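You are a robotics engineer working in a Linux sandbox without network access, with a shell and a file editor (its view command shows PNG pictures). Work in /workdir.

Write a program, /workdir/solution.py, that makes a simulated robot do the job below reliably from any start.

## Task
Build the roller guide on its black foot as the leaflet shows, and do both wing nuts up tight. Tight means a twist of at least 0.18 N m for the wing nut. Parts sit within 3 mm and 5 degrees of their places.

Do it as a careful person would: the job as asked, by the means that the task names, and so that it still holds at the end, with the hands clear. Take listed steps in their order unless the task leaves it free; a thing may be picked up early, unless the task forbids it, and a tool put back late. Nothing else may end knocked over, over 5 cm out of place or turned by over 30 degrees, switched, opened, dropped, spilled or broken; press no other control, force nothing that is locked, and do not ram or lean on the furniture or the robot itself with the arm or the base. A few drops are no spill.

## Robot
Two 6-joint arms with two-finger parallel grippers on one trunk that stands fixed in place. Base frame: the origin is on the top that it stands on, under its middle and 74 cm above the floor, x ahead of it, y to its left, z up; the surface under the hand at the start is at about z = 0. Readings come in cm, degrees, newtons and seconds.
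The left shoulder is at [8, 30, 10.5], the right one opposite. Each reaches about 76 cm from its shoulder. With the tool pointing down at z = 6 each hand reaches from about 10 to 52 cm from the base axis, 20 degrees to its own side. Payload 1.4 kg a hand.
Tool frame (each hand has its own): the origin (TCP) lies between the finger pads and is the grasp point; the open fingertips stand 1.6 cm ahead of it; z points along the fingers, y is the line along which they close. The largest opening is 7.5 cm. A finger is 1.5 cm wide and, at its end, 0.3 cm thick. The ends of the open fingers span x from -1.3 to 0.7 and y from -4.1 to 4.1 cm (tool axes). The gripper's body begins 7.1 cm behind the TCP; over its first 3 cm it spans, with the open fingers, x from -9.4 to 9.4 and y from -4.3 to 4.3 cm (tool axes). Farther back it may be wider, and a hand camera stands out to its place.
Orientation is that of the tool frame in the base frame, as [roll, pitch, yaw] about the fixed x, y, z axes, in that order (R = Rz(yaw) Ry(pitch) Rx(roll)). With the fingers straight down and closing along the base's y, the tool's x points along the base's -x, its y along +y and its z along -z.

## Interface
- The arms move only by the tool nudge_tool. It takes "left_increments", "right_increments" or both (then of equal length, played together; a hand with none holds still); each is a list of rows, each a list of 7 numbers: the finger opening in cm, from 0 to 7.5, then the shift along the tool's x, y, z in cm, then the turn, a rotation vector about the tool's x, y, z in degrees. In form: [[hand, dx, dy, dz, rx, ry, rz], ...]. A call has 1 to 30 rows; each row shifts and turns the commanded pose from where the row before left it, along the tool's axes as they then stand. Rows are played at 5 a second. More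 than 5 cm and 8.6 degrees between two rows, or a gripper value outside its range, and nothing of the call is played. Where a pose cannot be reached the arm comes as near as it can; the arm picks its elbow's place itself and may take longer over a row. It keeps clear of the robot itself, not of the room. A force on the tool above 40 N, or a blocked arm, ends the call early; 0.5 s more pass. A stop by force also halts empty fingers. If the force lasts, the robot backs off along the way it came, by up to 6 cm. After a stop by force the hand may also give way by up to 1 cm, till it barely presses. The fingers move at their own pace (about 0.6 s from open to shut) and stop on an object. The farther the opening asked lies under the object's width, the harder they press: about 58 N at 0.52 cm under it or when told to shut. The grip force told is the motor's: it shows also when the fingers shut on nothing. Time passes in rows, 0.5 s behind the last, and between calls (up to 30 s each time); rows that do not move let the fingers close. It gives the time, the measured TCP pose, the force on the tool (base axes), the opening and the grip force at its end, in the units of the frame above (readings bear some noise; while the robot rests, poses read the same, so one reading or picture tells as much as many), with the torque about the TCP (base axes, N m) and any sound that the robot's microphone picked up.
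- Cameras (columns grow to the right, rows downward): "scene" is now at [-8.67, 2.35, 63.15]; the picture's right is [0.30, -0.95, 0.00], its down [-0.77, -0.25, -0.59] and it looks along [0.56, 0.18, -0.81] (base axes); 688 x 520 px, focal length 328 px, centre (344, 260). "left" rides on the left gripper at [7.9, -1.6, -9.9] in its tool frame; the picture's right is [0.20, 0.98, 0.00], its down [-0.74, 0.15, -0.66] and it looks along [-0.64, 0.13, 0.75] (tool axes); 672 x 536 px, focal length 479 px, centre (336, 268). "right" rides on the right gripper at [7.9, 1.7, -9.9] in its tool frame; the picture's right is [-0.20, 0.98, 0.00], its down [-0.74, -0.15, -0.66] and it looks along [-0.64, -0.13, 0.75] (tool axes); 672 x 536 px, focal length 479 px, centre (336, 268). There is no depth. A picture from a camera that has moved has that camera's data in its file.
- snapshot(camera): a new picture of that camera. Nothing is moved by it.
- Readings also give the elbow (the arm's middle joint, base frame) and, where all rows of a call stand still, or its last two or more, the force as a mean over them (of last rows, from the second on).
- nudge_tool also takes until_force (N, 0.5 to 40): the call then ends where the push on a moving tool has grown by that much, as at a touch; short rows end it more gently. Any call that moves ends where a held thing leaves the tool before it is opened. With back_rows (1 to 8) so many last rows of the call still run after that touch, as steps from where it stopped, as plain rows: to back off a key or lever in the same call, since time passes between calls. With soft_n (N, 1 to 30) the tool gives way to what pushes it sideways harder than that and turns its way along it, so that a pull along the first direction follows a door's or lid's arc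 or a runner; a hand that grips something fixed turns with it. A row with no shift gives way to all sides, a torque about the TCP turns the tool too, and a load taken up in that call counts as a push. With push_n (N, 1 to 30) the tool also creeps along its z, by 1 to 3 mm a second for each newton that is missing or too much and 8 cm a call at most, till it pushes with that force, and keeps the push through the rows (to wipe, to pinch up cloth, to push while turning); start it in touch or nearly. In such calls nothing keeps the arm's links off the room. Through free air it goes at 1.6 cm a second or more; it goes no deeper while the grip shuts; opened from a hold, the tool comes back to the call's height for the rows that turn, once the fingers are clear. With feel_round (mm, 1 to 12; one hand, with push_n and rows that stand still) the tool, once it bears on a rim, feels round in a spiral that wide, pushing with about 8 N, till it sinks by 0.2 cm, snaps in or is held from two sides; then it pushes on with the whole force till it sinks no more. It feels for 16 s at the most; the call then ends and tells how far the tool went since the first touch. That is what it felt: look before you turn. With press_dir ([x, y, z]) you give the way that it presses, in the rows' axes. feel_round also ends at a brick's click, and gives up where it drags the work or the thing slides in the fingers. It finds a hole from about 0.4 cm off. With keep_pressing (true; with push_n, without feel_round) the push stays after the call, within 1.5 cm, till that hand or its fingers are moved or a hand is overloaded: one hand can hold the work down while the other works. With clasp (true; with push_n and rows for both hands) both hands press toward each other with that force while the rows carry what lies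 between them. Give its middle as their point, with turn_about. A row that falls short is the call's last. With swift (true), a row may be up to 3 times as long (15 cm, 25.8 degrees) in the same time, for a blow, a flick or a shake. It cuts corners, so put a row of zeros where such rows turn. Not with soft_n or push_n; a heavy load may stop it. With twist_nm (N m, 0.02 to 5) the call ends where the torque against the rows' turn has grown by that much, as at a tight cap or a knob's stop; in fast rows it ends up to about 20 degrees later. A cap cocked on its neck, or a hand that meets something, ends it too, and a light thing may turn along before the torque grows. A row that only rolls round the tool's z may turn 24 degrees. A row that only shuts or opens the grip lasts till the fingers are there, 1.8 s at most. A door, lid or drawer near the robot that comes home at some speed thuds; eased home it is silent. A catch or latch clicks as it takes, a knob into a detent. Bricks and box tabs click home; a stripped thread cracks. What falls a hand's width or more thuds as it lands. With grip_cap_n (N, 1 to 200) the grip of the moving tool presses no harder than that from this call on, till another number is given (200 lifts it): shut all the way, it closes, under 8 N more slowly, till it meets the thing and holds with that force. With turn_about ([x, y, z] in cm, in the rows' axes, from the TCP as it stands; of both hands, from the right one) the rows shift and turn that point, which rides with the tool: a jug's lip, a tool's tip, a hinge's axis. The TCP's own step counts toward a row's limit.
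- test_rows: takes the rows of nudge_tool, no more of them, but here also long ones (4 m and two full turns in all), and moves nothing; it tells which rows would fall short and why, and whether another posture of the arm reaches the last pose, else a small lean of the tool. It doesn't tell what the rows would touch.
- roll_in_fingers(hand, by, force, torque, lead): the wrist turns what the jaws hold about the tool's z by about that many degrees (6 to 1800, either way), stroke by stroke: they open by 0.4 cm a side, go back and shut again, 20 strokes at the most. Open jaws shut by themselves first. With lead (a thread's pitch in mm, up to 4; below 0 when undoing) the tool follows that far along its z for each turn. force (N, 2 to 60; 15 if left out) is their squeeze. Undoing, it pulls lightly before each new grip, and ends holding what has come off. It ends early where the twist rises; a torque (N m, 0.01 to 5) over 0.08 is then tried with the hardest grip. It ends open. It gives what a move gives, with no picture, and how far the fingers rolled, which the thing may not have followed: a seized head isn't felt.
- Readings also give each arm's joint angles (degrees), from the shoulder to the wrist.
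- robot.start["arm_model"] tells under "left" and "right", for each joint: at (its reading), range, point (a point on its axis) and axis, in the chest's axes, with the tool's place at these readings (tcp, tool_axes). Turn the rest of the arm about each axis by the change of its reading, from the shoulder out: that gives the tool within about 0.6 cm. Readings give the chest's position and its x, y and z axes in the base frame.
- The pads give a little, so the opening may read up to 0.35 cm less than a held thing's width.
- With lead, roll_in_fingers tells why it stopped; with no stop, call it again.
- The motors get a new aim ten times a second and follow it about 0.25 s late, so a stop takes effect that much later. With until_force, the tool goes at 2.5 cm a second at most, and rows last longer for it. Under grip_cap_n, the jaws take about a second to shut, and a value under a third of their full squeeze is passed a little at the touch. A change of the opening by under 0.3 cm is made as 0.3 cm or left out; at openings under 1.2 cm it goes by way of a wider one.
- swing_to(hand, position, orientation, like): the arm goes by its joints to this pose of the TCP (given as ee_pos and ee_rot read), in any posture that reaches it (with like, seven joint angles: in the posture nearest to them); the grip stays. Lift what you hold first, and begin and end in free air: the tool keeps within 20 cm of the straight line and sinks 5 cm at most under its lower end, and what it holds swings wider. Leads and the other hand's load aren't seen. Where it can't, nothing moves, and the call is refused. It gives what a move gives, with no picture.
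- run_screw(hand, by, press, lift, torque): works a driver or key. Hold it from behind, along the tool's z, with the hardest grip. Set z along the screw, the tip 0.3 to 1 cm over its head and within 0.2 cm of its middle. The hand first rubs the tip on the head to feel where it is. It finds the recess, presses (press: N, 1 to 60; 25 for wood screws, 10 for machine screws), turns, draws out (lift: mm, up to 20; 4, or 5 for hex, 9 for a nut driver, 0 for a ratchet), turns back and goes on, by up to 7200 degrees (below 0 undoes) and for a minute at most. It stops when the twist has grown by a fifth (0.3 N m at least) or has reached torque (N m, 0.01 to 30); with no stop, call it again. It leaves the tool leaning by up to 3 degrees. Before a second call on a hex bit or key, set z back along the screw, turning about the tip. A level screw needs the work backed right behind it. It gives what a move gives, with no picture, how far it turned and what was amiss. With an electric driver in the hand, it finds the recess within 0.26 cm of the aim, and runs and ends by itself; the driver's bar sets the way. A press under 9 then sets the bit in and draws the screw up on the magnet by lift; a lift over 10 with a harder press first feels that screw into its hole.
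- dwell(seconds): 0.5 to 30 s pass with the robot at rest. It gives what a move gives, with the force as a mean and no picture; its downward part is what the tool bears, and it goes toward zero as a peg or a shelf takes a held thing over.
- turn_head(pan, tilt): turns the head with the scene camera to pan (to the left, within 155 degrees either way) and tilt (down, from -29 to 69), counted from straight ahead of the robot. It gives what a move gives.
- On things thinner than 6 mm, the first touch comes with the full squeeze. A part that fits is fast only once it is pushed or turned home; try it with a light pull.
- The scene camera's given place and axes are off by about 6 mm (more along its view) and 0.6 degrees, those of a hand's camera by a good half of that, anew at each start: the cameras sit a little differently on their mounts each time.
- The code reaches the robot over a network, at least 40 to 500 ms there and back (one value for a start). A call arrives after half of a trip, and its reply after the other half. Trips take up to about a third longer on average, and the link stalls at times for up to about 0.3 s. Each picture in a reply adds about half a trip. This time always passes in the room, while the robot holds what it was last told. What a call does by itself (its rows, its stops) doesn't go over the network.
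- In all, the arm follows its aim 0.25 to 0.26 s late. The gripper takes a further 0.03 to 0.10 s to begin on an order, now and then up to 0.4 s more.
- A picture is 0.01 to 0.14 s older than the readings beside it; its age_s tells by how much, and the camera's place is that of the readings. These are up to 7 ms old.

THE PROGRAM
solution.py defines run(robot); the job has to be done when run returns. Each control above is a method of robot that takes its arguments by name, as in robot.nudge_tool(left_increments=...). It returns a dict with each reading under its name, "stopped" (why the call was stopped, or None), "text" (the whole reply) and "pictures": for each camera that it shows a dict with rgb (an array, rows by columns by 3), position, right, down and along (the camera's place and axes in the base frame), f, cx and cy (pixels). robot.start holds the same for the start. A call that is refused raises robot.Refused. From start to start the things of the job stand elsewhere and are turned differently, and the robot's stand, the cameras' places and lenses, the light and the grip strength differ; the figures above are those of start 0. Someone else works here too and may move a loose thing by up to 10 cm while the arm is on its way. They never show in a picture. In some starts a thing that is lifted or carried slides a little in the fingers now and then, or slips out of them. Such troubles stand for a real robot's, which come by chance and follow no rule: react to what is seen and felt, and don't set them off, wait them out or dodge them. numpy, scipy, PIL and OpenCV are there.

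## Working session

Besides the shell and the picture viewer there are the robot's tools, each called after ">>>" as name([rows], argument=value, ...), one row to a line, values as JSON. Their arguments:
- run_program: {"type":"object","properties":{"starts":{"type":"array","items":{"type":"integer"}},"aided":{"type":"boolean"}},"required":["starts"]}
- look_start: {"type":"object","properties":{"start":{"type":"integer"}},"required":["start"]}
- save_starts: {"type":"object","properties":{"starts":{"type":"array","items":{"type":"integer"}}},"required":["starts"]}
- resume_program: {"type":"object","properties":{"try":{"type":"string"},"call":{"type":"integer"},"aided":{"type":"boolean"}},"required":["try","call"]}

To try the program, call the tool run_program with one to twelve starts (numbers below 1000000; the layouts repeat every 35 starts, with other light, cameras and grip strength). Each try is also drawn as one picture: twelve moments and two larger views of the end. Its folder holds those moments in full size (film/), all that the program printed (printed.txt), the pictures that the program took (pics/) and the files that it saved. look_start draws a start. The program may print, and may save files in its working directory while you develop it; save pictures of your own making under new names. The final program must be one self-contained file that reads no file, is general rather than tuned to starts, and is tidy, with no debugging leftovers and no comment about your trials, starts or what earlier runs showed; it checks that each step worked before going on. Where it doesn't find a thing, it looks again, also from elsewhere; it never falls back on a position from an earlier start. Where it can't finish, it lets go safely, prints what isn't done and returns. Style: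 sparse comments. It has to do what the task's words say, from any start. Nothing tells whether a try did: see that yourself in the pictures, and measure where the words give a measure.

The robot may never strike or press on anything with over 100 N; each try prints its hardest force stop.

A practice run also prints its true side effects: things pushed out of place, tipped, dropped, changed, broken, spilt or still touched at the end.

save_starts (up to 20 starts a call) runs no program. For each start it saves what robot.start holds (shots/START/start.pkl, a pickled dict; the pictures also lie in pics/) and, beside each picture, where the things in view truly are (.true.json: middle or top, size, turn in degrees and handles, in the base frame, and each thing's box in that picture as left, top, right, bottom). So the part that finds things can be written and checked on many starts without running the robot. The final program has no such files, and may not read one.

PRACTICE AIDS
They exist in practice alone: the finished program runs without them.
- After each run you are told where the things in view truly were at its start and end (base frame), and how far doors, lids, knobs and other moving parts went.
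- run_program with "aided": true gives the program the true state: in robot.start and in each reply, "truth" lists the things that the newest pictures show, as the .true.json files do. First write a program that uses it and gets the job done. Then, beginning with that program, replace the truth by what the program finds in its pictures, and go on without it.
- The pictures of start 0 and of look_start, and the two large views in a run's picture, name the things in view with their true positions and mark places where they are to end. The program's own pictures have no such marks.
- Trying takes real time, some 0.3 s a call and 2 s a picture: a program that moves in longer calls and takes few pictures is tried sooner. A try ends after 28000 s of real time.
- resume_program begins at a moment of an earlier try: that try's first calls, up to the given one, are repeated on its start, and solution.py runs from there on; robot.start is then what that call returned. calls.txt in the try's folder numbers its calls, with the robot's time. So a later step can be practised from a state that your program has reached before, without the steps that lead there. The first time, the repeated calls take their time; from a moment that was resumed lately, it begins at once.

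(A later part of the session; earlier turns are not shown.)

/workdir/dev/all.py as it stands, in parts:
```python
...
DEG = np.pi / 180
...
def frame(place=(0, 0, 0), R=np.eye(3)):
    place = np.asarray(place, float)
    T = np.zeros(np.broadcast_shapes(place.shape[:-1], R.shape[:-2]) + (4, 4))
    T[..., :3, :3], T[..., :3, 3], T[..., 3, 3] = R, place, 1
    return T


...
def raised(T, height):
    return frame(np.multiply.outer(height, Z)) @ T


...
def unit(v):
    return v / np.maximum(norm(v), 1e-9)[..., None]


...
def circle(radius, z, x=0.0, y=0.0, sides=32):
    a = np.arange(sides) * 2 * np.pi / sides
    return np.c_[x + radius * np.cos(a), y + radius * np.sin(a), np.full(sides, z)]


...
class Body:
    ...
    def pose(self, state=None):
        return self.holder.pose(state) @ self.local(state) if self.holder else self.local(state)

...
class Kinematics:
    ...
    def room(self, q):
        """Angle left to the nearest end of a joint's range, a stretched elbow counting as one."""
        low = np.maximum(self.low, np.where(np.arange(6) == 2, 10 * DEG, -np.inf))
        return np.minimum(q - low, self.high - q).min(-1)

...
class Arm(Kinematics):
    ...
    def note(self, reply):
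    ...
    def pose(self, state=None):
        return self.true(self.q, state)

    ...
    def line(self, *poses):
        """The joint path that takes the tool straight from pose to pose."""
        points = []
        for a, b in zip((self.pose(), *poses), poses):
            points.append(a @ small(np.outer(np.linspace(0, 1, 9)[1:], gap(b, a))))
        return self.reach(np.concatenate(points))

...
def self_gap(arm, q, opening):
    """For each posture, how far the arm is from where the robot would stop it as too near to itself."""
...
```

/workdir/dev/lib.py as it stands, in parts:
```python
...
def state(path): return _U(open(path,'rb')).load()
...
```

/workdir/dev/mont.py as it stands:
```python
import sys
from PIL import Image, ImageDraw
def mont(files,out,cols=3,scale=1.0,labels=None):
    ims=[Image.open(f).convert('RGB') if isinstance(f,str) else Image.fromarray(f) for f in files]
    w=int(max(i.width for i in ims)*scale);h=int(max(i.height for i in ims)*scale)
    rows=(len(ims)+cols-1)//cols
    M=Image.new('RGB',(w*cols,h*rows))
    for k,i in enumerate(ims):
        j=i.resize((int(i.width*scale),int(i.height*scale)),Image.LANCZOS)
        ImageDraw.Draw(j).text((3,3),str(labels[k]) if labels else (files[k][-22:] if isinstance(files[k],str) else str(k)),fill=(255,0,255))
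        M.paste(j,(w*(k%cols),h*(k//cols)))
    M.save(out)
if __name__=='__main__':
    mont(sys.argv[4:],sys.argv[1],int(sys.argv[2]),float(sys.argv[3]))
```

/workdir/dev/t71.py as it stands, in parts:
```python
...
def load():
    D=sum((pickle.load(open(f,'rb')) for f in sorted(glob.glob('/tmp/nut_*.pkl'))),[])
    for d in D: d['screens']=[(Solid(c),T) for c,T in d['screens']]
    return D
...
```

```bash
cd /workdir; sed -n 331,640p dev/src/k_job.py; cat dev/debug.py dev/harness.py dev/ed.py
```

```text
            return False
        return True

    def retrieve(self, arm):
        """Find a part that has slipped out. It may have fallen into its seat."""
        part, seat, place = arm.load, self.vacant()[0], arm.load.middle() * (1, 1, 0)
        if norm(place - self.seat_pose(seat, 0, 0)[:3, 3]) < 3:
            with contextlib.suppress(Lost):
                return self.release(arm, seat, 0)
        arm.load = None
        self.forget(part)
        if not self.search(part.kind, [(place, 4)]):
            raise Lost(f"the {part.kind} has rolled away")

    def stand_clear(self):
        self.recover()
        for arm in self.arms:
            if arm.load and self.holds(arm):
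                self.put_aside(arm)
            self.park(arm)

    def check_foot(self, view):
        self.foot.loosen(slack(0.02, 0, 0, 0.1))
        fit = self.track(view, self.foot, NUDGE, SHOVE)
        if fit.score < 0.45 and fit.length > 300:
            raise Lost("the foot is not where it was")

    def pins(self, seat):
        """The axle that a seat's part must go over, if any."""
        return [part for part in self.built if part.kind == "axle" and part.seat.x == seat.x and seat.kind != "rail"]

    def seat_pose(self, seat, spin, height):
        """The pose of a part on its way to its seat, in line with the axle if there is one."""
        x, y = next((apply(pin.local(), (seat.mouth - 0.6) * Z[None])[0, :2] for pin in self.pins(seat)), (seat.x, 0))
        return self.foot.pose() @ standing(x, y, height, spin)

    def spin_for(self, arm, seat):
        """How the held part is best turned as it goes to its seat, or None."""
        part, foot = arm.load, self.foot.pose()
        grasp = inverse(part.local())
        if seat.kind == "nut":
            stroke = self.stroke(arm, foot, seat.x, [tool_pitch(grasp)], 0.15)
            return stroke and stroke.low + np.pi - tool_yaw(grasp) - heading(foot)
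        goals = seat_poses(foot, seat)
        k, _ = cheapest(arm, putting(goals, grasp), part.width + 1.4, self.obstacles(arm), self.doubt)
        return None if k is None else heading(inverse(foot) @ goals[k])

    def insert(self, arm, seat):
        part, spin = arm.load, self.spin_for(arm, seat)
        part.failures += 1
        if spin is None or part.failures > 4:
            self.put_aside(arm)
            raise Setback(f"the {part.kind} has to be taken anew")

        def holes():
            return apply(part.local(), spots)

        def place():
            return (inverse(self.seat_pose(seat, spin, 0)) @ part.pose())[:3, 3]

        def tool(height):
            return self.seat_pose(seat, spin, height) @ inverse(part.local())

        def entered():
            return place()[2] < seat.mouth - 0.45

        def check():
            view = self.look(arm)
            if seat.kind != "axle" or not entered():
                self.check_load(arm, view)
            self.check_foot(view)
            for pin in self.pins(seat):
                self.track(view, pin)
            say('   miss', self.miss(part, seat))
            if lean(part.pose()) > 14 * DEG:
                raise Setback(f"the {part.kind} has turned in the fingers")

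        spots, side = np.outer(STUDS if seat.kind == "rail" else (0,), X), 0
        for pin in self.pins(seat):
            pin.loosen(slack(0.01, 0, 0.8))
        self.travel(arm, arm.reach(tool(max(seat.top + 1.8, OVER_PINS))))
        for offset in OFFSETS:
            check()
            if place()[2] > seat.top + 4:
                self.move(arm, arm.line(tool(seat.top + 3)), 1.5)
            arm.edge_to(arm.lowered(arm.reach(tool(seat.mouth)), holes(), seat.top + 1.3))
            check()
            if place()[2] < seat.top + 0.5:
                continue
            shift = np.r_[offset * (side, 1), 0] @ turn(-tool_yaw(arm.pose()) * Z)
            if not arm.aim_at(holes(), apply(self.seat_pose(seat, spin, seat.mouth), spots) + shift, 0.06):
                continue
            self.move(arm, arm.lowered(arm.q, holes(), max(seat.mouth - 0.85, seat.release)), 0.3)
            say('sunk', offset * (side, 1), self.miss(part, seat), arm.force)
            if seat.kind == "nut":
                return self.start_nut(arm, seat)
            # A part that seems to stop too high is farther out than it seems.
            side, touch = side or (-1 if place()[2] > seat.mouth - 0.08 else 1), arm.q
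            for sideways in STIRS:
                if not entered():
                    arm.stir(arm.lowered(touch, holes(), part.pose()[2, 3]), holes().mean(0), sideways)
                    shift = (part.pose() - self.seat_pose(seat, spin, 0))[:3, 3] * (1, 1, 0)
                    say('   stirred', sideways, self.miss(part, seat))
            if entered():
                self.move(arm, arm.line(frame(shift) @ tool(seat.release - 0.1)), 0.4)
                check()
                if place()[2] < seat.release + 0.4 and (seat.kind == "axle" or norm(place()[:2]) < 0.55):
                    break
            self.move(arm, arm.line(raised(arm.pose(), seat.top + 0.5 - place()[2]), tool(seat.top + 1.3)), 0.8)
        else:
            raise Setback(f"the {part.kind} did not go on")
        self.release(arm, seat, spin)

    def release(self, arm, seat, spin):
        part = arm.load
        self.leave(arm, seat, inverse(self.foot.pose()) @ self.seat_pose(seat, spin, seat.rest),
                   slack(0.06, 0.03, 1.2 if seat.kind == "axle" else 0.5, 0.5 * (seat.kind == "rail")))
        self.rise(arm, 4)
        self.confirm(arm, part)

    def leave(self, arm, seat, pose, sigmas):
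        part = self.let_go(arm, pose, sigmas, self.foot)
        part.seat = seat
        self.built.append(part)

    def confirm(self, arm, part):
        """See that a part has come to rest at its seat, if need be from several sides. If not, it is loose again."""
        scores, others = [], self.viewpoints(arm, part.middle(), 3)
        while True:
            view = self.look(arm)
            self.check_foot(view)
            fit = self.track(view, part, slack(0.05, 1.3, 3), slack(0.8, 0.05, 1))
            if fit.length > 30:
                scores.append(fit.score)
            truly(self, part)
            off = part.local()[:3, 3] - (part.seat.x, 0, part.seat.rest)
            seated = norm(off[:2]) < 0.4 and abs(off[2]) < 0.3
            q = None if fit.score > 0.68 and seated else next(others, None)
            if q is None:
                break
            self.travel(arm, q, OPEN)
        seen = scores and max(np.mean(scores) + 0.15, scores[-1]) > 0.68
        if not (seen and seated):
            self.built.remove(part)
            raise (Setback if seen else Lost)(f"the {part.kind} is not at its seat")

    # ------------------------------------------------------------ wing nuts

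    def workable(self, foot, least):
        return all(any(self.stroke(arm, foot, x, least=least) for arm in self.arms) for x in STUDS)

    def make_room(self):
        """Where a nut could not be turned, slide the foot by its rail to the nearest place where both can."""
        foot, rail = self.foot.pose(), next(part for part in self.built if part.kind == "rail")
        if self.workable(foot, 0.4):
            return
        around = self.obstacles(None, self.foot, *self.built)
        around = around[(around[:, 2] < 8) & (norm(around - foot[:3, 3]) < 32)]
        obstacles = {arm: self.obstacles(arm, self.foot, *self.built) for arm in self.arms}
        moves = np.mgrid[-18:19:1.5, -18:19:1.5, 0:1, 0:1, 0:1, -45 * DEG:46 * DEG:15 * DEG].reshape(6, -1).T
        studs = apply(foot @ small(moves), np.outer(STUDS, X))
        reach = np.min([np.abs(norm((studs - arm.base)[..., :2]) - 29) for arm in self.arms], 0)
        moves = moves[np.all((reach < 11) & (norm(studs) > 17), 1)]
        for move in sorted(moves, key=lambda move: norm(move * (1, 1, 0, 0, 0, 10))):
            way = foot @ small(np.outer(np.linspace(0, 1, 9), move))
            gaps = (np.abs(apply(inverse(way), around)[..., :2]) - (9, 4)).max(2).min(1, initial=9)
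            if gaps.min() > min(gaps[0] - 0.1, 1.5) and all(
                    self.workable(frame(1.2 * miss) @ way[-1], 0.45) for miss in (X, -X, Y, -Y)):
                transfer = best_transfer([(*choice, TILTS) for choice in self.choices()], "rail", rail.pose(),
                                         way[-1:] @ rail.local(), obstacles, self.doubt)
                if transfer:
                    return self.slide(rail, transfer, way)
        raise Lost("there is no room to turn the nuts")

    def slide(self, rail, transfer, way):
        arm = transfer.arm
        say('slide', way[0, :2, 3], way[-1, :2, 3], (heading(way[-1]) - heading(way[0])) / DEG, *show(transfer))
        self.ready(arm, rail)
        self.hover(rail, transfer)
        self.check_foot(self.look(arm))
        self.clasp(rail, transfer)
        grasp = inverse(self.foot.pose()) @ arm.pose()
        try:
            path = arm.line(*raised(way[1:], -0.2) @ grasp)
            self.move(arm, path, 0.6)
            for _ in range(3):
                if arm.aim is not None and norm(gap(arm.pose(), arm.true(path[-1]))[:3]) > 0.5:
                    arm.play(arm.aim + np.outer((0.25, 0.5, 0.75, 1, 1, 1), path[-1] - arm.q))
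                    say('   dragged', gap(arm.pose(), arm.true(path[-1]))[:3], arm.force)
        finally:
            foot = arm.pose() @ inverse(grasp)
            self.foot.reset(standing(*foot[:2, 3], 0, heading(foot)), slack(0.4, yaw=3))
        self.recover()
        self.confirm(arm, rail)

    def start_nut(self, arm, seat):
        """Give a nut that has been set on its stud its first half turn."""
        nut = arm.load
        spin = heading(inverse(self.foot.pose()) @ nut.pose())
        poses = self.foot.pose() @ standing(seat.x, 0, 6.25) @ hinge(2, spin - np.linspace(0, np.pi, 27)[1:])
        if not arm.play(arm.lead(arm.reach(poses @ inverse(nut.local())))):
            raise Setback(f"the {arm.name} arm was stopped: {arm.stopped}")
        say('started', self.miss(nut, seat), arm.force, arm.torque)
        self.leave(arm, seat, standing(seat.x, 0, 6.45, heading(inverse(self.foot.pose()) @ nut.pose())),
                   slack(0.03, 0.12, 1.0, 8))
        nut.turned, nut.tight = np.pi, False

    def screw(self, nut):
        """Turn a nut down half a turn at a time, till it is tight. If it moved much, both are tried again."""
        x, turned = nut.seat.x, nut.turned
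        strokes = [(cost, arm, self.stroke(arm, self.foot.pose(), x, least=0.2)) for arm, cost in self.choices()]
        strokes = [(cost - stroke.ease, arm, stroke) for cost, arm, stroke in strokes if stroke]
        if not strokes:
            self.make_room()
            raise Setback("the nut could not be turned where it was")
        _, arm, stroke = min(strokes, key=lambda entry: entry[0])
        self.ready(arm, nut)
        for _ in range(24):
            if self.half_turn(arm, nut, stroke):
                break
        else:
            raise Setback("the nut does not get tight")
        self.rise(arm, 2.5)
        nut.tight = nut.tested = True
        for other in self.nuts() if nut.turned - turned > 70 * DEG else ():
            other.tested = False

    def half_turn(self, arm, nut, stroke):
        """Take a nut by its wings and turn it as far as the wrist goes. True if it got tight."""
        def way(height, yaws):
            return turning(arm, self.foot.pose(), nut.seat.x, height, np.asarray(yaws), stroke.tilt)

        def start():
            return min(stroke.low + 25 * DEG + (heading(nut.pose()) - stroke.low - 25 * DEG) % np.pi, stroke.high)

        def yaw():
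            return stroke.low + np.pi / 2 + wrap(tool_yaw(arm.pose()) - stroke.low - np.pi / 2)

        height = max(nut.local()[2, 3], 6.0) + 0.15
        if norm(apply(arm.pose(), PAD[None])[0] - nut.middle()) > 1.5:
            self.travel(arm, way(height + 2.0, start()), NUT_OPENING)
            self.check_foot(self.look(arm))
        elif arm.grip != NUT_OPENING:
            arm.set_grip(NUT_OPENING)
        self.move(arm, way(height + 0.5, np.linspace(yaw(), start(), 20)), 3.0)
        view = self.look(arm)
        self.check_foot(view)
        self.track(view, nut, slack(0.02, 0.15, 1, 20))
        truly(self, nut)
        self.move(arm, way(height, [start()]), 0.4)
        arm.set_grip(0)
        say('stroke %.1f' % (nut.turned / np.pi), 'z', nut.local()[2, 3], 'from', (start() - stroke.low) / DEG, 'w', arm.opening,
            'pad', apply(inverse(self.foot.pose()) @ arm.pose(), PAD[None])[0] - (nut.seat.x, 0, 0))
        if arm.opening < 0.8:
            self.built.remove(nut)
            raise Lost("the nut is not on its stud")
        before, foot, tight = yaw(), heading(self.foot.pose()), False
        if nut.turned > 8.5 * np.pi or nut.local()[2, 3] < 6.12:
            tight = self.tighten(arm, way(height, np.arange(before, stroke.low - DEG, -4 * DEG)))
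        else:
            arm.play(arm.lead(way(height - 0.1, np.linspace(before, stroke.low, int((before - stroke.low) / (7 * DEG)) + 2)[1:])))
            say('   wound', arm.force, arm.torque)
        angle = before - yaw() - wrap(foot - heading(self.foot.pose()))
        nut.turned += angle
        nut.origin = nut.origin @ standing(0, 0, -0.05 * angle / np.pi * (not tight), -angle)
        nut.loosen(slack(0.005, 0.01, 0.1, 5))
        self.foot.loosen(slack(0.08, 0, 0, 0.8))
        arm.set_grip(NUT_OPENING)
        return tight

    def tighten(self, arm, path):
        """Turn by small steps, pressing the foot down so that it does not turn along. True at full twist."""
        aims, log, tight = path + arm.pushing(path, PAD, -PRESS * Z), [], False
        for rows in np.array_split(aims, (len(aims) + 3) // 4):
            if not arm.play(rows):
                raise Setback(f"the {arm.name} arm was stopped: {arm.stopped}")
            twist = arm.torque[2]
            log.append('%.2f' % twist)
            if twist > 0.35:
                before = heading(self.foot.pose())
                self.track(self.look(arm), self.foot, NUDGE, SHOVE, wary=True)
                log.append('(%.1f)' % (wrap(before - heading(self.foot.pose())) / DEG))
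                tight = twist > TWIST or wrap(before - heading(self.foot.pose())) > 3 * DEG
                if tight:
                    break
        say('   tight' if tight else '   gentle', *log, arm.force)
        arm.relax()
        return tight


def run(robot):
    job = Job(robot)
    for stage in (job.build, job.stand_clear):
        try:
            stage()
        except (Setback, robot.Refused) as setback:
            print("Gave up:", setback)
    left = [f"fit a {seat.kind}" for seat in job.vacant()] + ["make sure that a nut is tight" for nut in job.nuts() if not nut.tested]
    print("Not done: " + ", ".join(left) if left else "The guide is built and both nuts are tight.")
def note(body, fit, before, drifted):
    d = gap(body.local(), before)
    say('   see', '%s %.2f/%d/%.1f' % (body.kind, fit.score, fit.length, fit.surprise), np.r_[d[:3] * 10, d[3:] / DEG].round(1), 'DRIFT %.2f' % np.ravel(drifted)[0] if drifted is not None else '')
def show(t):
    return ['none'] if not t else [t.arm.name, 'cost %.1f tilt %.0f' % (t.cost, np.arccos(np.clip(-t.grasp[2, 2], -1, 1)) / DEG), 'goal', t.goal[:3, 3]]
NAMES = {'guide foot': 'foot', 'steel axle': 'axle', 'thrust washer': 'washer', 'bronze bush': 'bush', 'guide roller': 'roller', 'spacer': 'spacer', 'top rail': 'rail', 'wing nut': 'nut'}
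def truly(job, part):
    T = PROXY.truth or []
    f = [t for t in T if t['name'] == 'guide foot']
    if f:
        F = standing(*f[0]['centre'][:2], 0, f[0]['yaw'] * DEG); F = nearest_twin(F, job.foot.pose())
        c = [(apply(inverse(F), np.array([t['centre']]))[0], t) for t in T if NAMES.get(t['name']) == part.kind]
        c = [(p, t) for p, t in c if norm(p[:2] - part.local()[:2, 3]) < 2.5]
        say('TRUE', part.kind, *['%s tilt %s yaw %s' % (p.round(2), t['tilt'], t['yaw']) for p, t in c], 'foot', f[0]['centre'][:2], f[0]['yaw'])
def _miss(job, b, seat):
    P = inverse(job.seat_pose(seat, 0, 0)) @ b.pose(); return np.r_[P[:3, 3] * 10, P[:2, 2] / DEG].round(1)
Job.miss = _miss


# ======== development harness
import pickle as _pickle, sys as _sys, types as _types, traceback as _tb, time as _time, os as _os
np.set_printoptions(precision=3, suppress=True, linewidth=200)
_mod = _types.ModuleType('job'); _sys.modules['job'] = _mod
for _k, _v in list(globals().items()):
    if isinstance(_v, type) and _v.__module__ == __name__:
        _v.__module__ = 'job'; setattr(_mod, _k, _v)
LOG = []
class Proxy:
    def __init__(s, robot):
        s.robot, s.start, s.Refused, s.n, s.truth, s.time = robot, robot.start, robot.Refused, 0, robot.start.get('truth'), robot.start.get('time', 0)
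        s.rec('start', {}, robot.start)
    def rec(s, name, kw, r):
        d = {k: v for k, v in r.items() if k != 'pictures'}
        d['pictures'] = {c: {a: b for a, b in p.items() if a != 'rgb'} for c, p in r.get('pictures', {}).items()}
        d['call'], d['kw'], d['n'] = name, kw, s.n
        LOG.append(d)
        if r.get('truth'): s.truth = r['truth']
        s.time = r.get('time', s.time); s.text = r.get('text')
        if r.get('stopped'): say('STOP', r['stopped'][:90])
    def __getattr__(s, name):
        def call(**kw):
            s.n += 1
            try: r = getattr(s.robot, name)(**kw)
            except s.Refused as e:
                LOG.append(dict(call=name, kw=kw, n=s.n, refused=str(e), pictures={})); say('REFUSED', name, e); raise
            s.rec(name, kw, r)
            return r
        return call
PROXY = None
def say(*a):
    a = ['%3d %4.0f' % (PROXY.n, PROXY.time) if PROXY else ''] + [('%.2f' % x if isinstance(x, float) else x) for x in a]
    with open('say.txt', 'a') as f: print(*a, file=f)
    if str(a[1]) == 'cpu': print(*a)
class _P(_pickle.Pickler):
    def persistent_id(s, o): return 'robot' if isinstance(o, Proxy) else None
class _U(_pickle.Unpickler):
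    def persistent_load(s, k): return PROXY
def keep(job):
    with open('state%03d.pkl' % PROXY.n, 'wb') as f: _P(f).dump(job)
def restore(path):
    with open(path, 'rb') as f: j = _U(f).load()
    for b, s in zip(j.built, SEATS): b.seat = getattr(b, 'seat', None) or s
    for b in j.bodies: b.tight = getattr(b, 'tight', False); b.seat = getattr(b, 'seat', None); b.tested = getattr(b, 'tested', False)
    for a in j.arms: a.shyness = getattr(a, 'shyness', .5); a.note(PROXY.last); a.aim = None
    return j
def resumed(robot):
    import glob
    robot.last = robot.start
    if 'left_ee_pos' not in robot.start: robot.last = robot.dwell(seconds=0.5)
    return restore(RESUME)
if 'RESUME' in globals(): _Job, Job = Job, resumed
_main = run
def run(robot):
    global PROXY
    PROXY = Proxy(robot); t = _time.process_time()
    try: _main(PROXY)
    except Exception: _tb.print_exc(file=_sys.stdout)
    finally:
        _pickle.dump(LOG, open('log.pkl', 'wb')); say('cpu', _time.process_time() - t)
import glob
def path(a):
    hits=[p for p in sorted(glob.glob('/workdir/dev/src/*.py')) for _ in range(open(p).read().count(a))]
    assert len(hits)==1,(hits,a[:200]); return hits[0]
def sub(*x):
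    a,b=x[-2:]; p=path(a);s=open(p).read();open(p,'w').write(s.replace(a,b))
def cut(*x):
    """replace from marker a up to (not including) marker b"""
    a,b,new=x[-3:]; p=path(a);s=open(p).read();i=s.index(a);j=s.index(b,i+1) if b else len(s);open(p,'w').write(s[:i]+new+s[j:])
```

```bash
cd /workdir; grep -n -E "SETBACK|STOP|plan|shut|at grasp|in hand" runs/036_start12/say.txt | tail -30; echo; grep -n -E "SETBACK|STOP|plan|shut|at grasp|in hand" runs/036_start1/say.txt | tail -20; ls runs/036_start12 runs/037*; cat dev/lib.py; ls dev
```

```text
83: 98  212 shut 0.67 [-5.64 -0.98 -0.36]
85:100  214 in hand [ 0.636 -0.834  1.572  0.346 -0.072  0.061]
101:113  240 plan washer [34.808 27.627  1.85 ] left cost 2.0 tilt 0 goal [29.39   0.533  4.395]
107:115  247 replan left cost 2.0 tilt 0 goal [29.234  0.545  4.402]
109:117  253 at grasp [2.176 0.515 0.06 ]
110:118  254 shut 2.25 [ 1.35 -0.1   3.23]
112:120  257 in hand [-0.251  1.463  2.087  3.06   6.06   3.465]
135:135  286 plan washer [35.189 32.647  1.857] left cost 2.0 tilt 0 goal [29.935  4.126  4.405]
138:137  292 replan left cost 1.9 tilt 0 goal [29.932  4.138  4.406]
140:139  297 at grasp [3.297 1.003 1.393]
142:141  300 at grasp [-0.51  -0.094  0.067]
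143:142  302 shut 2.28 [-0.15  0.35  0.81]
145:144  304 in hand [-0.053 -1.637  2.006  2.008  0.308  0.003]
165:156  328 plan washer [34.992 37.706  1.878] left cost 2.0 tilt 0 goal [30.623  7.674  4.412]
168:158  336 replan left cost 1.9 tilt 0 goal [30.639  7.67   4.413]
170:160  340 at grasp [2.437 0.866 0.897]
171:161  342 shut 2.23 [-0.65 -0.34  0.94]
173:163  344 in hand [-0.622  2.138  3.471  1.868  0.701  0.02 ]
195:177  372 plan bush [ 9.704 19.262  1.4  ] right cost 13.5 tilt 50 goal [29.166  0.599  3.999]
207:196  450 replan left cost 26.8 tilt 20 goal [28.864  0.825  3.997]
210:201  500 replan left cost 19.0 tilt 20 goal [29.285  0.55   3.999]
212:203  534 at grasp [1.633 0.325 1.944]
213:204  536 shut 1.29 [0.34 0.2  0.64]
214:205  536 SETBACK the left arm was stopped: left hand out of reach, approached as far as the arm can
215:207  539 SETBACK the left arm was stopped: left hand out of reach, approached as far as the arm can
216:209  541 SETBACK the left arm was stopped: left hand out of reach, approached as far as the arm can
217:211  543 SETBACK the left arm was stopped: left hand out of reach, approached as far as the arm can
218:213  545 SETBACK the left arm was stopped: left hand out of reach, approached as far as the arm can
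219:215  547 SETBACK the left arm was stopped: left hand out of reach, approached as far as the arm can
220:217  549 SETBACK the left arm was stopped: left hand out of reach, approached as far as the arm can

183:154  290 replan left cost 0.8 tilt 0 goal [34.295 25.154  4.001]
185:156  294 at grasp [ 1.143  0.906 -0.146]
186:157  295 shut 1.26 [0.49 0.89 2.24]
188:159  297 in hand [ 0.337  0.669  0.302 -0.075 -0.199  0.011]
208:171  318 plan bush [47.576 23.208  1.4  ] left cost 0.7 tilt 10 goal [32.983 28.502  3.999]
215:173  323 replan left cost 0.7 tilt 10 goal [32.933 28.464  3.999]
217:175  327 at grasp [-0.032 -0.297 -1.425]
218:176  328 shut 1.26 [-1.7   0.21  1.82]
220:178  330 in hand [ 0.31  -0.129 -1.356 -0.199  0.298 -0.009]
240:190  349 SETBACK no bush was seen
292:210  405 plan bush [ 9.606 38.25   1.4  ] left cost 21.6 tilt 35 goal [31.659 31.793  3.997]
302:212  442 replan left cost 20.3 tilt 35 goal [31.651 31.784  3.996]
304:214  474 at grasp [-0.006 -0.9    0.309]
305:215  476 shut 1.26 [ 0.33 -0.58  1.72]
306:216  477 SETBACK the left arm was stopped: left hand out of reach, approached as far as the arm can
307:218  479 SETBACK the left arm was stopped: left hand out of reach, approached as far as the arm can
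308:220  481 SETBACK the left arm was stopped: left hand out of reach, approached as far as the arm can
309:222  482 SETBACK the left arm was stopped: left hand out of reach, approached as far as the arm can
310:224  484 SETBACK the left arm was stopped: left hand out of reach, approached as far as the arm can
311:226  486 SETBACK the left arm was stopped: left hand out of reach, approached as far as the arm can
runs/036_start12:
calls.txt
film
film.png
log.pkl
pics
printed.txt
say.txt
solution.py
state062.pkl
state091.pkl
state113.pkl
state135.pkl
state156.pkl
state177.pkl

runs/037_start12:
calls.txt
film
film.png
printed.txt
solution.py
import glob,sys,pickle,json
sys.path.insert(0,'/workdir/dev')
from mont import mont
from PIL import Image
exec(compile(''.join(open(f).read() for f in sorted(glob.glob('/workdir/dev/src/*.py'))),'/workdir/dev/all.py','exec'))
open('/workdir/dev/all.py','w').write(''.join(open(f).read() for f in sorted(glob.glob('/workdir/dev/src/*.py'))))
np.set_printoptions(precision=3,suppress=True,linewidth=200)
def rgb(f): return np.array(Image.open(f).convert('RGB'))
def start(s): return pickle.load(open(f'/workdir/shots/{s}/start.pkl','rb'))
def loadrun(run):
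    L=pickle.load(open(run+'/log.pkl','rb')); fs=sorted((f for f in glob.glob(run+'/pics/*.png') if '/000_' not in f),key=lambda f:int(f.split('/')[-1].split('_')[0]))
    for h,p in L[0]['pictures'].items(): p['rgb']=rgb(f'{run}/pics/000_{h}.png')
    out=[];last=None;k=0
    for d in L[1:]:
        if d['pictures']:
            (h,pd),=d['pictures'].items(); out.append(dict(pd,file=fs[k],hand=h,rd=last,n=d['n'],truth=d.get('truth')));k+=1
        else:last=d
    return L,out
def pic(d): return Picture(dict(d,rgb=rgb(d['file'])))
def draw(picture,items,S=3,box=None,gamma=1):
    im=(255*(picture.rgb/255)**gamma).astype(np.uint8)
    px=[(Outline(picture,sh,T,sc).pixels) for sh,T,sc in items]
    if box is None:
        a=np.vstack(px); c=(a.min(0)+a.max(0))/2; r=(a.max(0)-a.min(0)).max()/2+12; box=np.r_[c-r,c+r]
    x0,y0,x1,y1=np.array(box).astype(int)
    im=np.pad(im,((400,400),(400,400),(0,0)))[y0+400:y1+400,x0+400:x1+400]
    if S>20:S=S/(x1-x0)
    im=cv2.resize(im,None,fx=S,fy=S,interpolation=cv2.INTER_CUBIC)
    for k,p in enumerate(px):
        for u in p: cv2.circle(im,tuple((((u-[x0,y0]+.5)*S-.5)*16).astype(int)),14,[(255,0,0),(0,255,0),(0,255,255)][k%3],-1,cv2.LINE_AA,4)
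    return im
exec(open('/workdir/dev/debug.py').read())
def say(*a):print(*[('%.2f' % x if isinstance(x, float) else x) for x in a])
def keep(j):pass
PROXY=None

import types as _types
_mod = _types.ModuleType('job'); sys.modules['job'] = _mod
for _k, _v in list(globals().items()):
    if isinstance(_v, type): setattr(_mod, _k, _v)
class _U(pickle.Unpickler):
    def persistent_load(s, k): return None
def state(path): return _U(open(path,'rb')).load()
def shot(run,n): return next(d for d in loadrun(run)[1] if d['n']==n)
all.py
b29.pkl
b9.pkl
build.sh
cal1.pkl
cal1.py
cal2.pkl
cal2.py
cal3.py
cal4.py
cal5.py
col.py
debug.py
dry.py
ed.py
exp2.py
exp3.py
exp4.py
explib.py
guard3.pkl
harness.py
kin.py
lab.py
layouts.pkl
layouts.py
ld.py
lib.py
lst.py
mont.py
replay.py
res.py
res.sh
src
src_v1
src_v2
src_v3
src_v4
src_v5
src_v6
src_v7
src_v8
stats.py
t1.py
t10.py
t11.py
t12.py
t13.py
t14.py
t15.py
t16.py
t17.py
t18.py
t19.py
t2.py
t20.py
t21.py
t22.py
t23.py
t24.py
t25.py
t26.py
t27.py
t28.py
t29.py
t3.py
t30.py
t31.py
t32.py
t33.py
t34.py
t35.py
t36.py
t37.py
t38.py
t39.py
t4.py
t40.py
t41.py
t42.py
t43.py
t44.py
t45.py
t46.py
t47.py
t48.py
t49.py
t5.py
t50.py
t51.py
t52.py
t53.py
t54.py
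t55.py
t56.py
t57.py
t58.py
t59.py
t6.py
t60.py
t61.py
t62.py
t63.py
t64.py
t65.py
t66.py
t67.py
t68.py
t69.py
t7.py
t70.py
t71.py
t72.py
t73.py
t74.py
t75.py
t76.py
t77.py
t8.py
t80.py
t81.py
t82.py
t9.py
v
vis0.py
where.py
x1.py
x10.py
x11.py
x12.py
x2.py
x3.py
x4.py
x5.py
x5b.py
x5c.py
x6.py
x7.py
x8.py
x9.py
```

```bash
cd /workdir/dev; cat > t83.py <<'E'
from lib import *
for run,st,n in (('036_start12','177',204),('036_start1',None,215)):
    run='/workdir/runs/'+run
    j=state(sorted(glob.glob(run+'/state*.pkl'))[-1])
    L=pickle.load(open(run+'/log.pkl','rb'))
    r=next(d for d in L if d['n']==n)
    arm=j.arms[0]; arm.note(r); print(run,'shy',arm.shyness,'gap now',self_gap(arm,arm.q,arm.opening), arm.q/DEG)
    start=arm.pose(); height=4
    out=unit((start[:3,3]-arm.base)*(1,1,0))
    for back in (0,.25,-.25,.6,-.6,1.2):
        p=arm.line(raised(start,2.0),frame(height*(Z-back*out))@start)
        print(' back',back,'%.2f'%self_gap(arm,p,arm.opening).min(),'room %.1f'%(arm.room(p).min()/DEG))
    for side in circle(1,0,sides=12):
        p=arm.line(frame(height*(Z+side))@start)
        print(' side',side[:2],'%.2f'%self_gap(arm,p,arm.opening).min(),'room %.1f'%(arm.room(p).min()/DEG))
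E
OMP_NUM_THREADS=1 python t83.py; cat ../runs/037_start12/printed.txt | tail -30
```

```text
/workdir/runs/036_start12 shy 0.5 gap now -1.3914190052722746 [-49.051  -1.457 123.509  78.963   7.326 -18.852]
 back 0 -1.44 room 12.1
 back 0.25 -1.44 room 11.7
 back -0.25 -1.44 room 12.4
 back 0.6 -1.68 room 10.9
 back -0.6 -1.44 room 12.7
 back 1.2 -2.36 room 9.2
 side [1. 0.] -0.99 room 12.0
 side [0.866 0.5  ] -1.15 room 11.7
 side [0.5   0.866] -1.43 room 11.1
 side [0. 1.] -2.11 room 10.2
 side [-0.5    0.866] -2.89 room 9.8
 side [-0.866  0.5  ] -3.11 room 10.6
 side [-1.  0.] -2.77 room 12.2
 side [-0.866 -0.5  ] -1.98 room 13.4
 side [-0.5   -0.866] -1.45 room 13.7
 side [-0. -1.] -1.20 room 13.3
 side [ 0.5   -0.866] -1.02 room 12.7
 side [ 0.866 -0.5  ] -0.94 room 12.2
/workdir/runs/036_start1 shy 0.5 gap now -1.4377629794036086 [ 43.215  13.093 118.555  83.599  -9.764  14.309]
 back 0 -1.52 room 8.1
 back 0.25 -1.52 room 8.2
 back -0.25 -1.52 room 7.9
 back 0.6 -1.88 room 8.3
 back -0.6 -1.52 room 7.4
 back 1.2 -2.52 room 8.1
 side [1. 0.] -1.08 room 6.4
 side [0.866 0.5  ] -1.01 room 6.2
 side [0.5   0.866] -1.11 room 6.7
 side [0. 1.] -1.32 room 7.7
 side [-0.5    0.866] -1.61 room 8.9
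 side [-0.866  0.5  ] -2.30 room 9.6
 side [-1.  0.] -3.12 room 9.5
 side [-0.866 -0.5  ] -3.31 room 8.8
 side [-0.5   -0.866] -2.96 room 8.3
 side [-0. -1.] -2.09 room 8.0
 side [ 0.5   -0.866] -1.52 room 7.7
 side [ 0.866 -0.5  ] -1.27 room 7.0
[10.09 19.87  2.88] 1.29
up ['ok', 'ok', '0.3', '0.9', '2.2', '4.3']
out ['ok', 'ok', 'ok', 'ok', 'ok', 'ok']
both ['ok', 'ok', 'ok', 'ok', 'ok', 'ok']
outup ['ok', 'ok', 'ok', 'ok', 'ok', 'ok']
in ['ok', 'ok', '0.5', '1.2', '2.5', '4.4']
left hand would fall short: row 1 (row 1: the arm would meet the robot's body; short by 4.4 cm and 0.0 degrees; no clear posture reaches the last pose from here)
[11.69, 18.52, 4.64] 1.29 []
```

```bash
cd /workdir; grep -n -A70 "plan rail" runs/036_start7/say.txt | cut -c1-150 | head -120
```

```text
431:325  609 plan rail [ 51.608 -16.293   0.6  ] right cost 4.3 tilt 35 goal [31.346 20.227  4.816]
432-329  625    see rail 0.87/1254/1.5 [-1.   4.3 -0.  -0.  -0.   0.4] 
433-331  628    see rail 0.87/1035/1.1 [ 0.4  1.5  0.   0.  -0.   0.3] 
434-333  631    see rail 0.87/1258/2.6 [-0.9  0.4  0.   0.   0.   0.5] 
435-335  634    see rail 0.88/1018/1.1 [-0.2  0.7  0.   0.   0.   0.5] 
436-337  638    see rail 0.85/983/1.5 [-0.3 -0.3 -0.   0.   0.   0.3] 
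437-339  641    see rail 0.88/745/0.7 [-0.1 -0.  -0.   0.   0.  -0.1] 
438-341  645    see rail 0.81/1029/2.1 [-0.6 -0.2 -0.   0.  -0.  -0.1] 
439-343  648    rival 0 True 0.73 against 0.73
440-343  648    rival 0 True 0.73 against 0.73
441-343  648    see rail 0.75/997/4.3 [ 0.2  0.9  0.   0.  -0.  -0.8] 
442-343  648 replan right cost 2.8 tilt 35 goal [31.346 20.227  4.816]
443-347  656    see rail 0.18/1409/1.7 [0. 0. 0. 0. 0. 0.] 
444-347  656 SETBACK the rail is not between the fingers
445:348  660 plan rail [ 51.162 -16.916   0.6  ] right cost 2.8 tilt 35 goal [31.346 20.227  4.816]
446-350  662    rival 0 True 0.18 against 0.46
447-350  662    see rail 0.46/993/3.6 [-17.5 -35.3   0.    0.   -0.    4.3] DRIFT 1.20
448-350  662 spotted rail [ 51.279 -12.03    0.6  ] 0.57
449-350  662    rival 0 True 0.81 against 0.81
450-350  662    rival 0 True 0.81 against 0.81
451-350  662    see rail 0.81/639/1.1 [ 3.4 -0.3  0.   0.  -0.  -0.9] 
452-350  662 replan right cost 2.8 tilt 35 goal [31.346 20.227  4.816]
453-352  666    rival 0 True 0.73 against 0.73
454-352  666    rival 0 True 0.73 against 0.73
455-352  666    see rail 0.74/884/1.6 [ 0. -0.  0.  0. -0.  0.] 
456-352  666 replan right cost 2.8 tilt 35 goal [31.346 20.227  4.816]
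457-356  674    see rail 0.78/1368/3.7 [-0.  -0.2  0.   0.  -0.  -0.1] 
458-356  674 at grasp [-1.871  0.55  -2.792]
459-360  682    see rail 0.77/1579/0.6 [-0.7  0.   0.   0.  -0.  -0. ] DRIFT 0.25
460-360  682 at grasp [-1.233 -1.427 -0.316]
461-361  684 shut 3.70 [-4.49 -3.35  0.56]
462-363  686    see rail 0.80/1388/1.1 [ 0.9  0.   0.3  0.6 -0.   0.1] 
463-363  686 in hand [ 0.93   0.047  0.174  0.556 -0.085  0.097]
464-365  693    see rail 0.75/1388/0.8 [ 0.1  0.  -0.   0.  -0.  -0. ] 
465-365  693    see foot 0.87/198/1.5 [ 0.5 -0.1  0.   0.  -0.  -0.3] 
466-365  693    miss [-6.5  4.4 78.5  1.1 -0.1]
467-367  696    see rail 0.75/1369/0.3 [ 0.1 -0.   0.1 -0.1  0.6  0. ] DRIFT 0.10
468-367  696    see foot 0.97/247/3.1 [-0.9  2.   0.  -0.   0.   0.2] DRIFT 0.25
469-367  696    miss [ 4.3 -0.  68.6 -0.   0.2]
470-368  696    see rail 0.75/1369/0.2 [ 0. -0.  0. -0. -0.  0.] 
471-368  696    see foot 0.97/230/0.5 [-0.2 -0.  -0.   0.  -0.  -0. ] 
472-368  696    miss [ 4.8  0.  68.5  0.   0.2]
473-370  700    see rail 0.73/1370/1.6 [ 0. -0.  0.  0.  0.  0.] 
474-370  700    see foot 0.97/245/0.7 [-0.1 -0.1 -0.   0.  -0.  -0. ] 
475-370  700    miss [-3.1  3.1 68.6  0.4  0.1]
476-371  700    see rail 0.73/1370/1.0 [ 0.  0.  0.  0.  0. -0.] 
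477-371  700    see foot 0.96/245/0.4 [-0.1 -0.1 -0.   0.  -0.  -0. ] 
478-371  700    miss [-2.9  3.2 68.6  0.4  0.2]
479-373  704    see rail 0.77/1376/0.3 [-0.   0.   0.1  0.1  0.3 -0. ] DRIFT 0.10
480-373  704    see foot 0.96/245/1.6 [-0.2 -0.2  0.   0.   0.  -0. ] 
481-373  704    miss [-2.9  2.6 68.3  0.2  0. ]
482-374  704    see rail 0.76/1376/0.5 [ 0.  -0.   0.  -0.1 -0.   0. ] 
483-374  704    see foot 0.96/245/0.5 [-0.1 -0.   0.   0.  -0.   0. ] 
484-374  704    miss [-2.8  2.7 68.3  0.2 -0. ]
485-376  707    see rail 0.74/1376/1.2 [-0. -0. -0.  0.  0.  0.] 
486-376  707    see foot 0.95/231/1.5 [ 0.2  0.1 -0.   0.  -0.  -0. ] 
487-376  707    miss [-4.1  0.3 68.4  0.2  0.1]
488-377  707    see rail 0.75/1377/0.9 [-0. -0.  0.  0.  0.  0.] 
489-377  707    see foot 0.96/231/0.5 [ 0. -0. -0.  0. -0. -0.] 
490-377  707    miss [-4.   0.3 68.4  0.2  0.2]
491-379  711    see rail 0.75/1377/0.5 [ 0. -0.  0.  0.  0. -0.] 
492-379  711    see foot 0.94/245/0.9 [ 0.   0.  -0.   0.  -0.   0.1] 
493-379  711    miss [-4.   0.9 69.3  0.4  0. ]
494-380  711    see rail 0.76/1377/0.4 [ 0. -0.  0. -0.  0.  0.] 
495-380  711    see foot 0.95/245/0.5 [ 0.1 -0.   0.   0.  -0.   0. ] 
496-380  711    miss [-4.1  1.  69.3  0.4  0. ]
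497-382  714    see rail 0.74/1377/0.3 [ 0. -0.  0.  0.  0.  0.] 
498-382  714    see foot 0.94/253/1.2 [ 0.1 -0.1  0.  -0.  -0.  -0. ] 
499-382  714    miss [-4.3 -0.3 69.2  0.4  0.3]
500-383  714    see rail 0.74/1377/0.2 [ 0. -0.  0. -0.  0.  0.] 
501-383  714    see foot 0.95/252/0.7 [ 0.1 -0.1  0.   0.  -0.  -0. ] 
502-383  714    miss [-4.4 -0.2 69.2  0.4  0.3]
503-385  718    see rail 0.74/1377/0.2 [ 0. -0.  0. -0. -0.  0.] 
504-385  718    see foot 0.97/237/0.6 [-0.2  0.1 -0.   0.  -0.  -0. ] 
505-385  718    miss [-3.5  1.2 70.3  0.4  0. ]
506-386  718    see rail 0.75/1377/0.1 [ 0. -0.  0.  0.  0.  0.] 
507-386  718    see foot 0.97/237/0.4 [-0.1 -0.1  0.   0.  -0.  -0. ] 
508-386  718    miss [-3.4  1.3 70.3  0.4  0.1]
509-388  721    see rail 0.74/1377/0.5 [-0.  0. -0.  0. -0.  0.] 
510-388  721    see foot 0.96/246/0.3 [-0.  0. -0.  0. -0.  0.] 
511-388  721    miss [-2.9  1.3 68.1  0.4  0.2]
512-388  721 SETBACK the rail did not go on
513-391  726    see rail 0.73/1377/0.6 [-0.  0. -0.  0. -0.  0.] 
514-391  726    see foot 0.94/219/1.3 [ 0.1 -0.2  0.   0.  -0.   0. ] 
515-391  726    miss [-3.9  1.8 78.4  1.3 -0.5]
```

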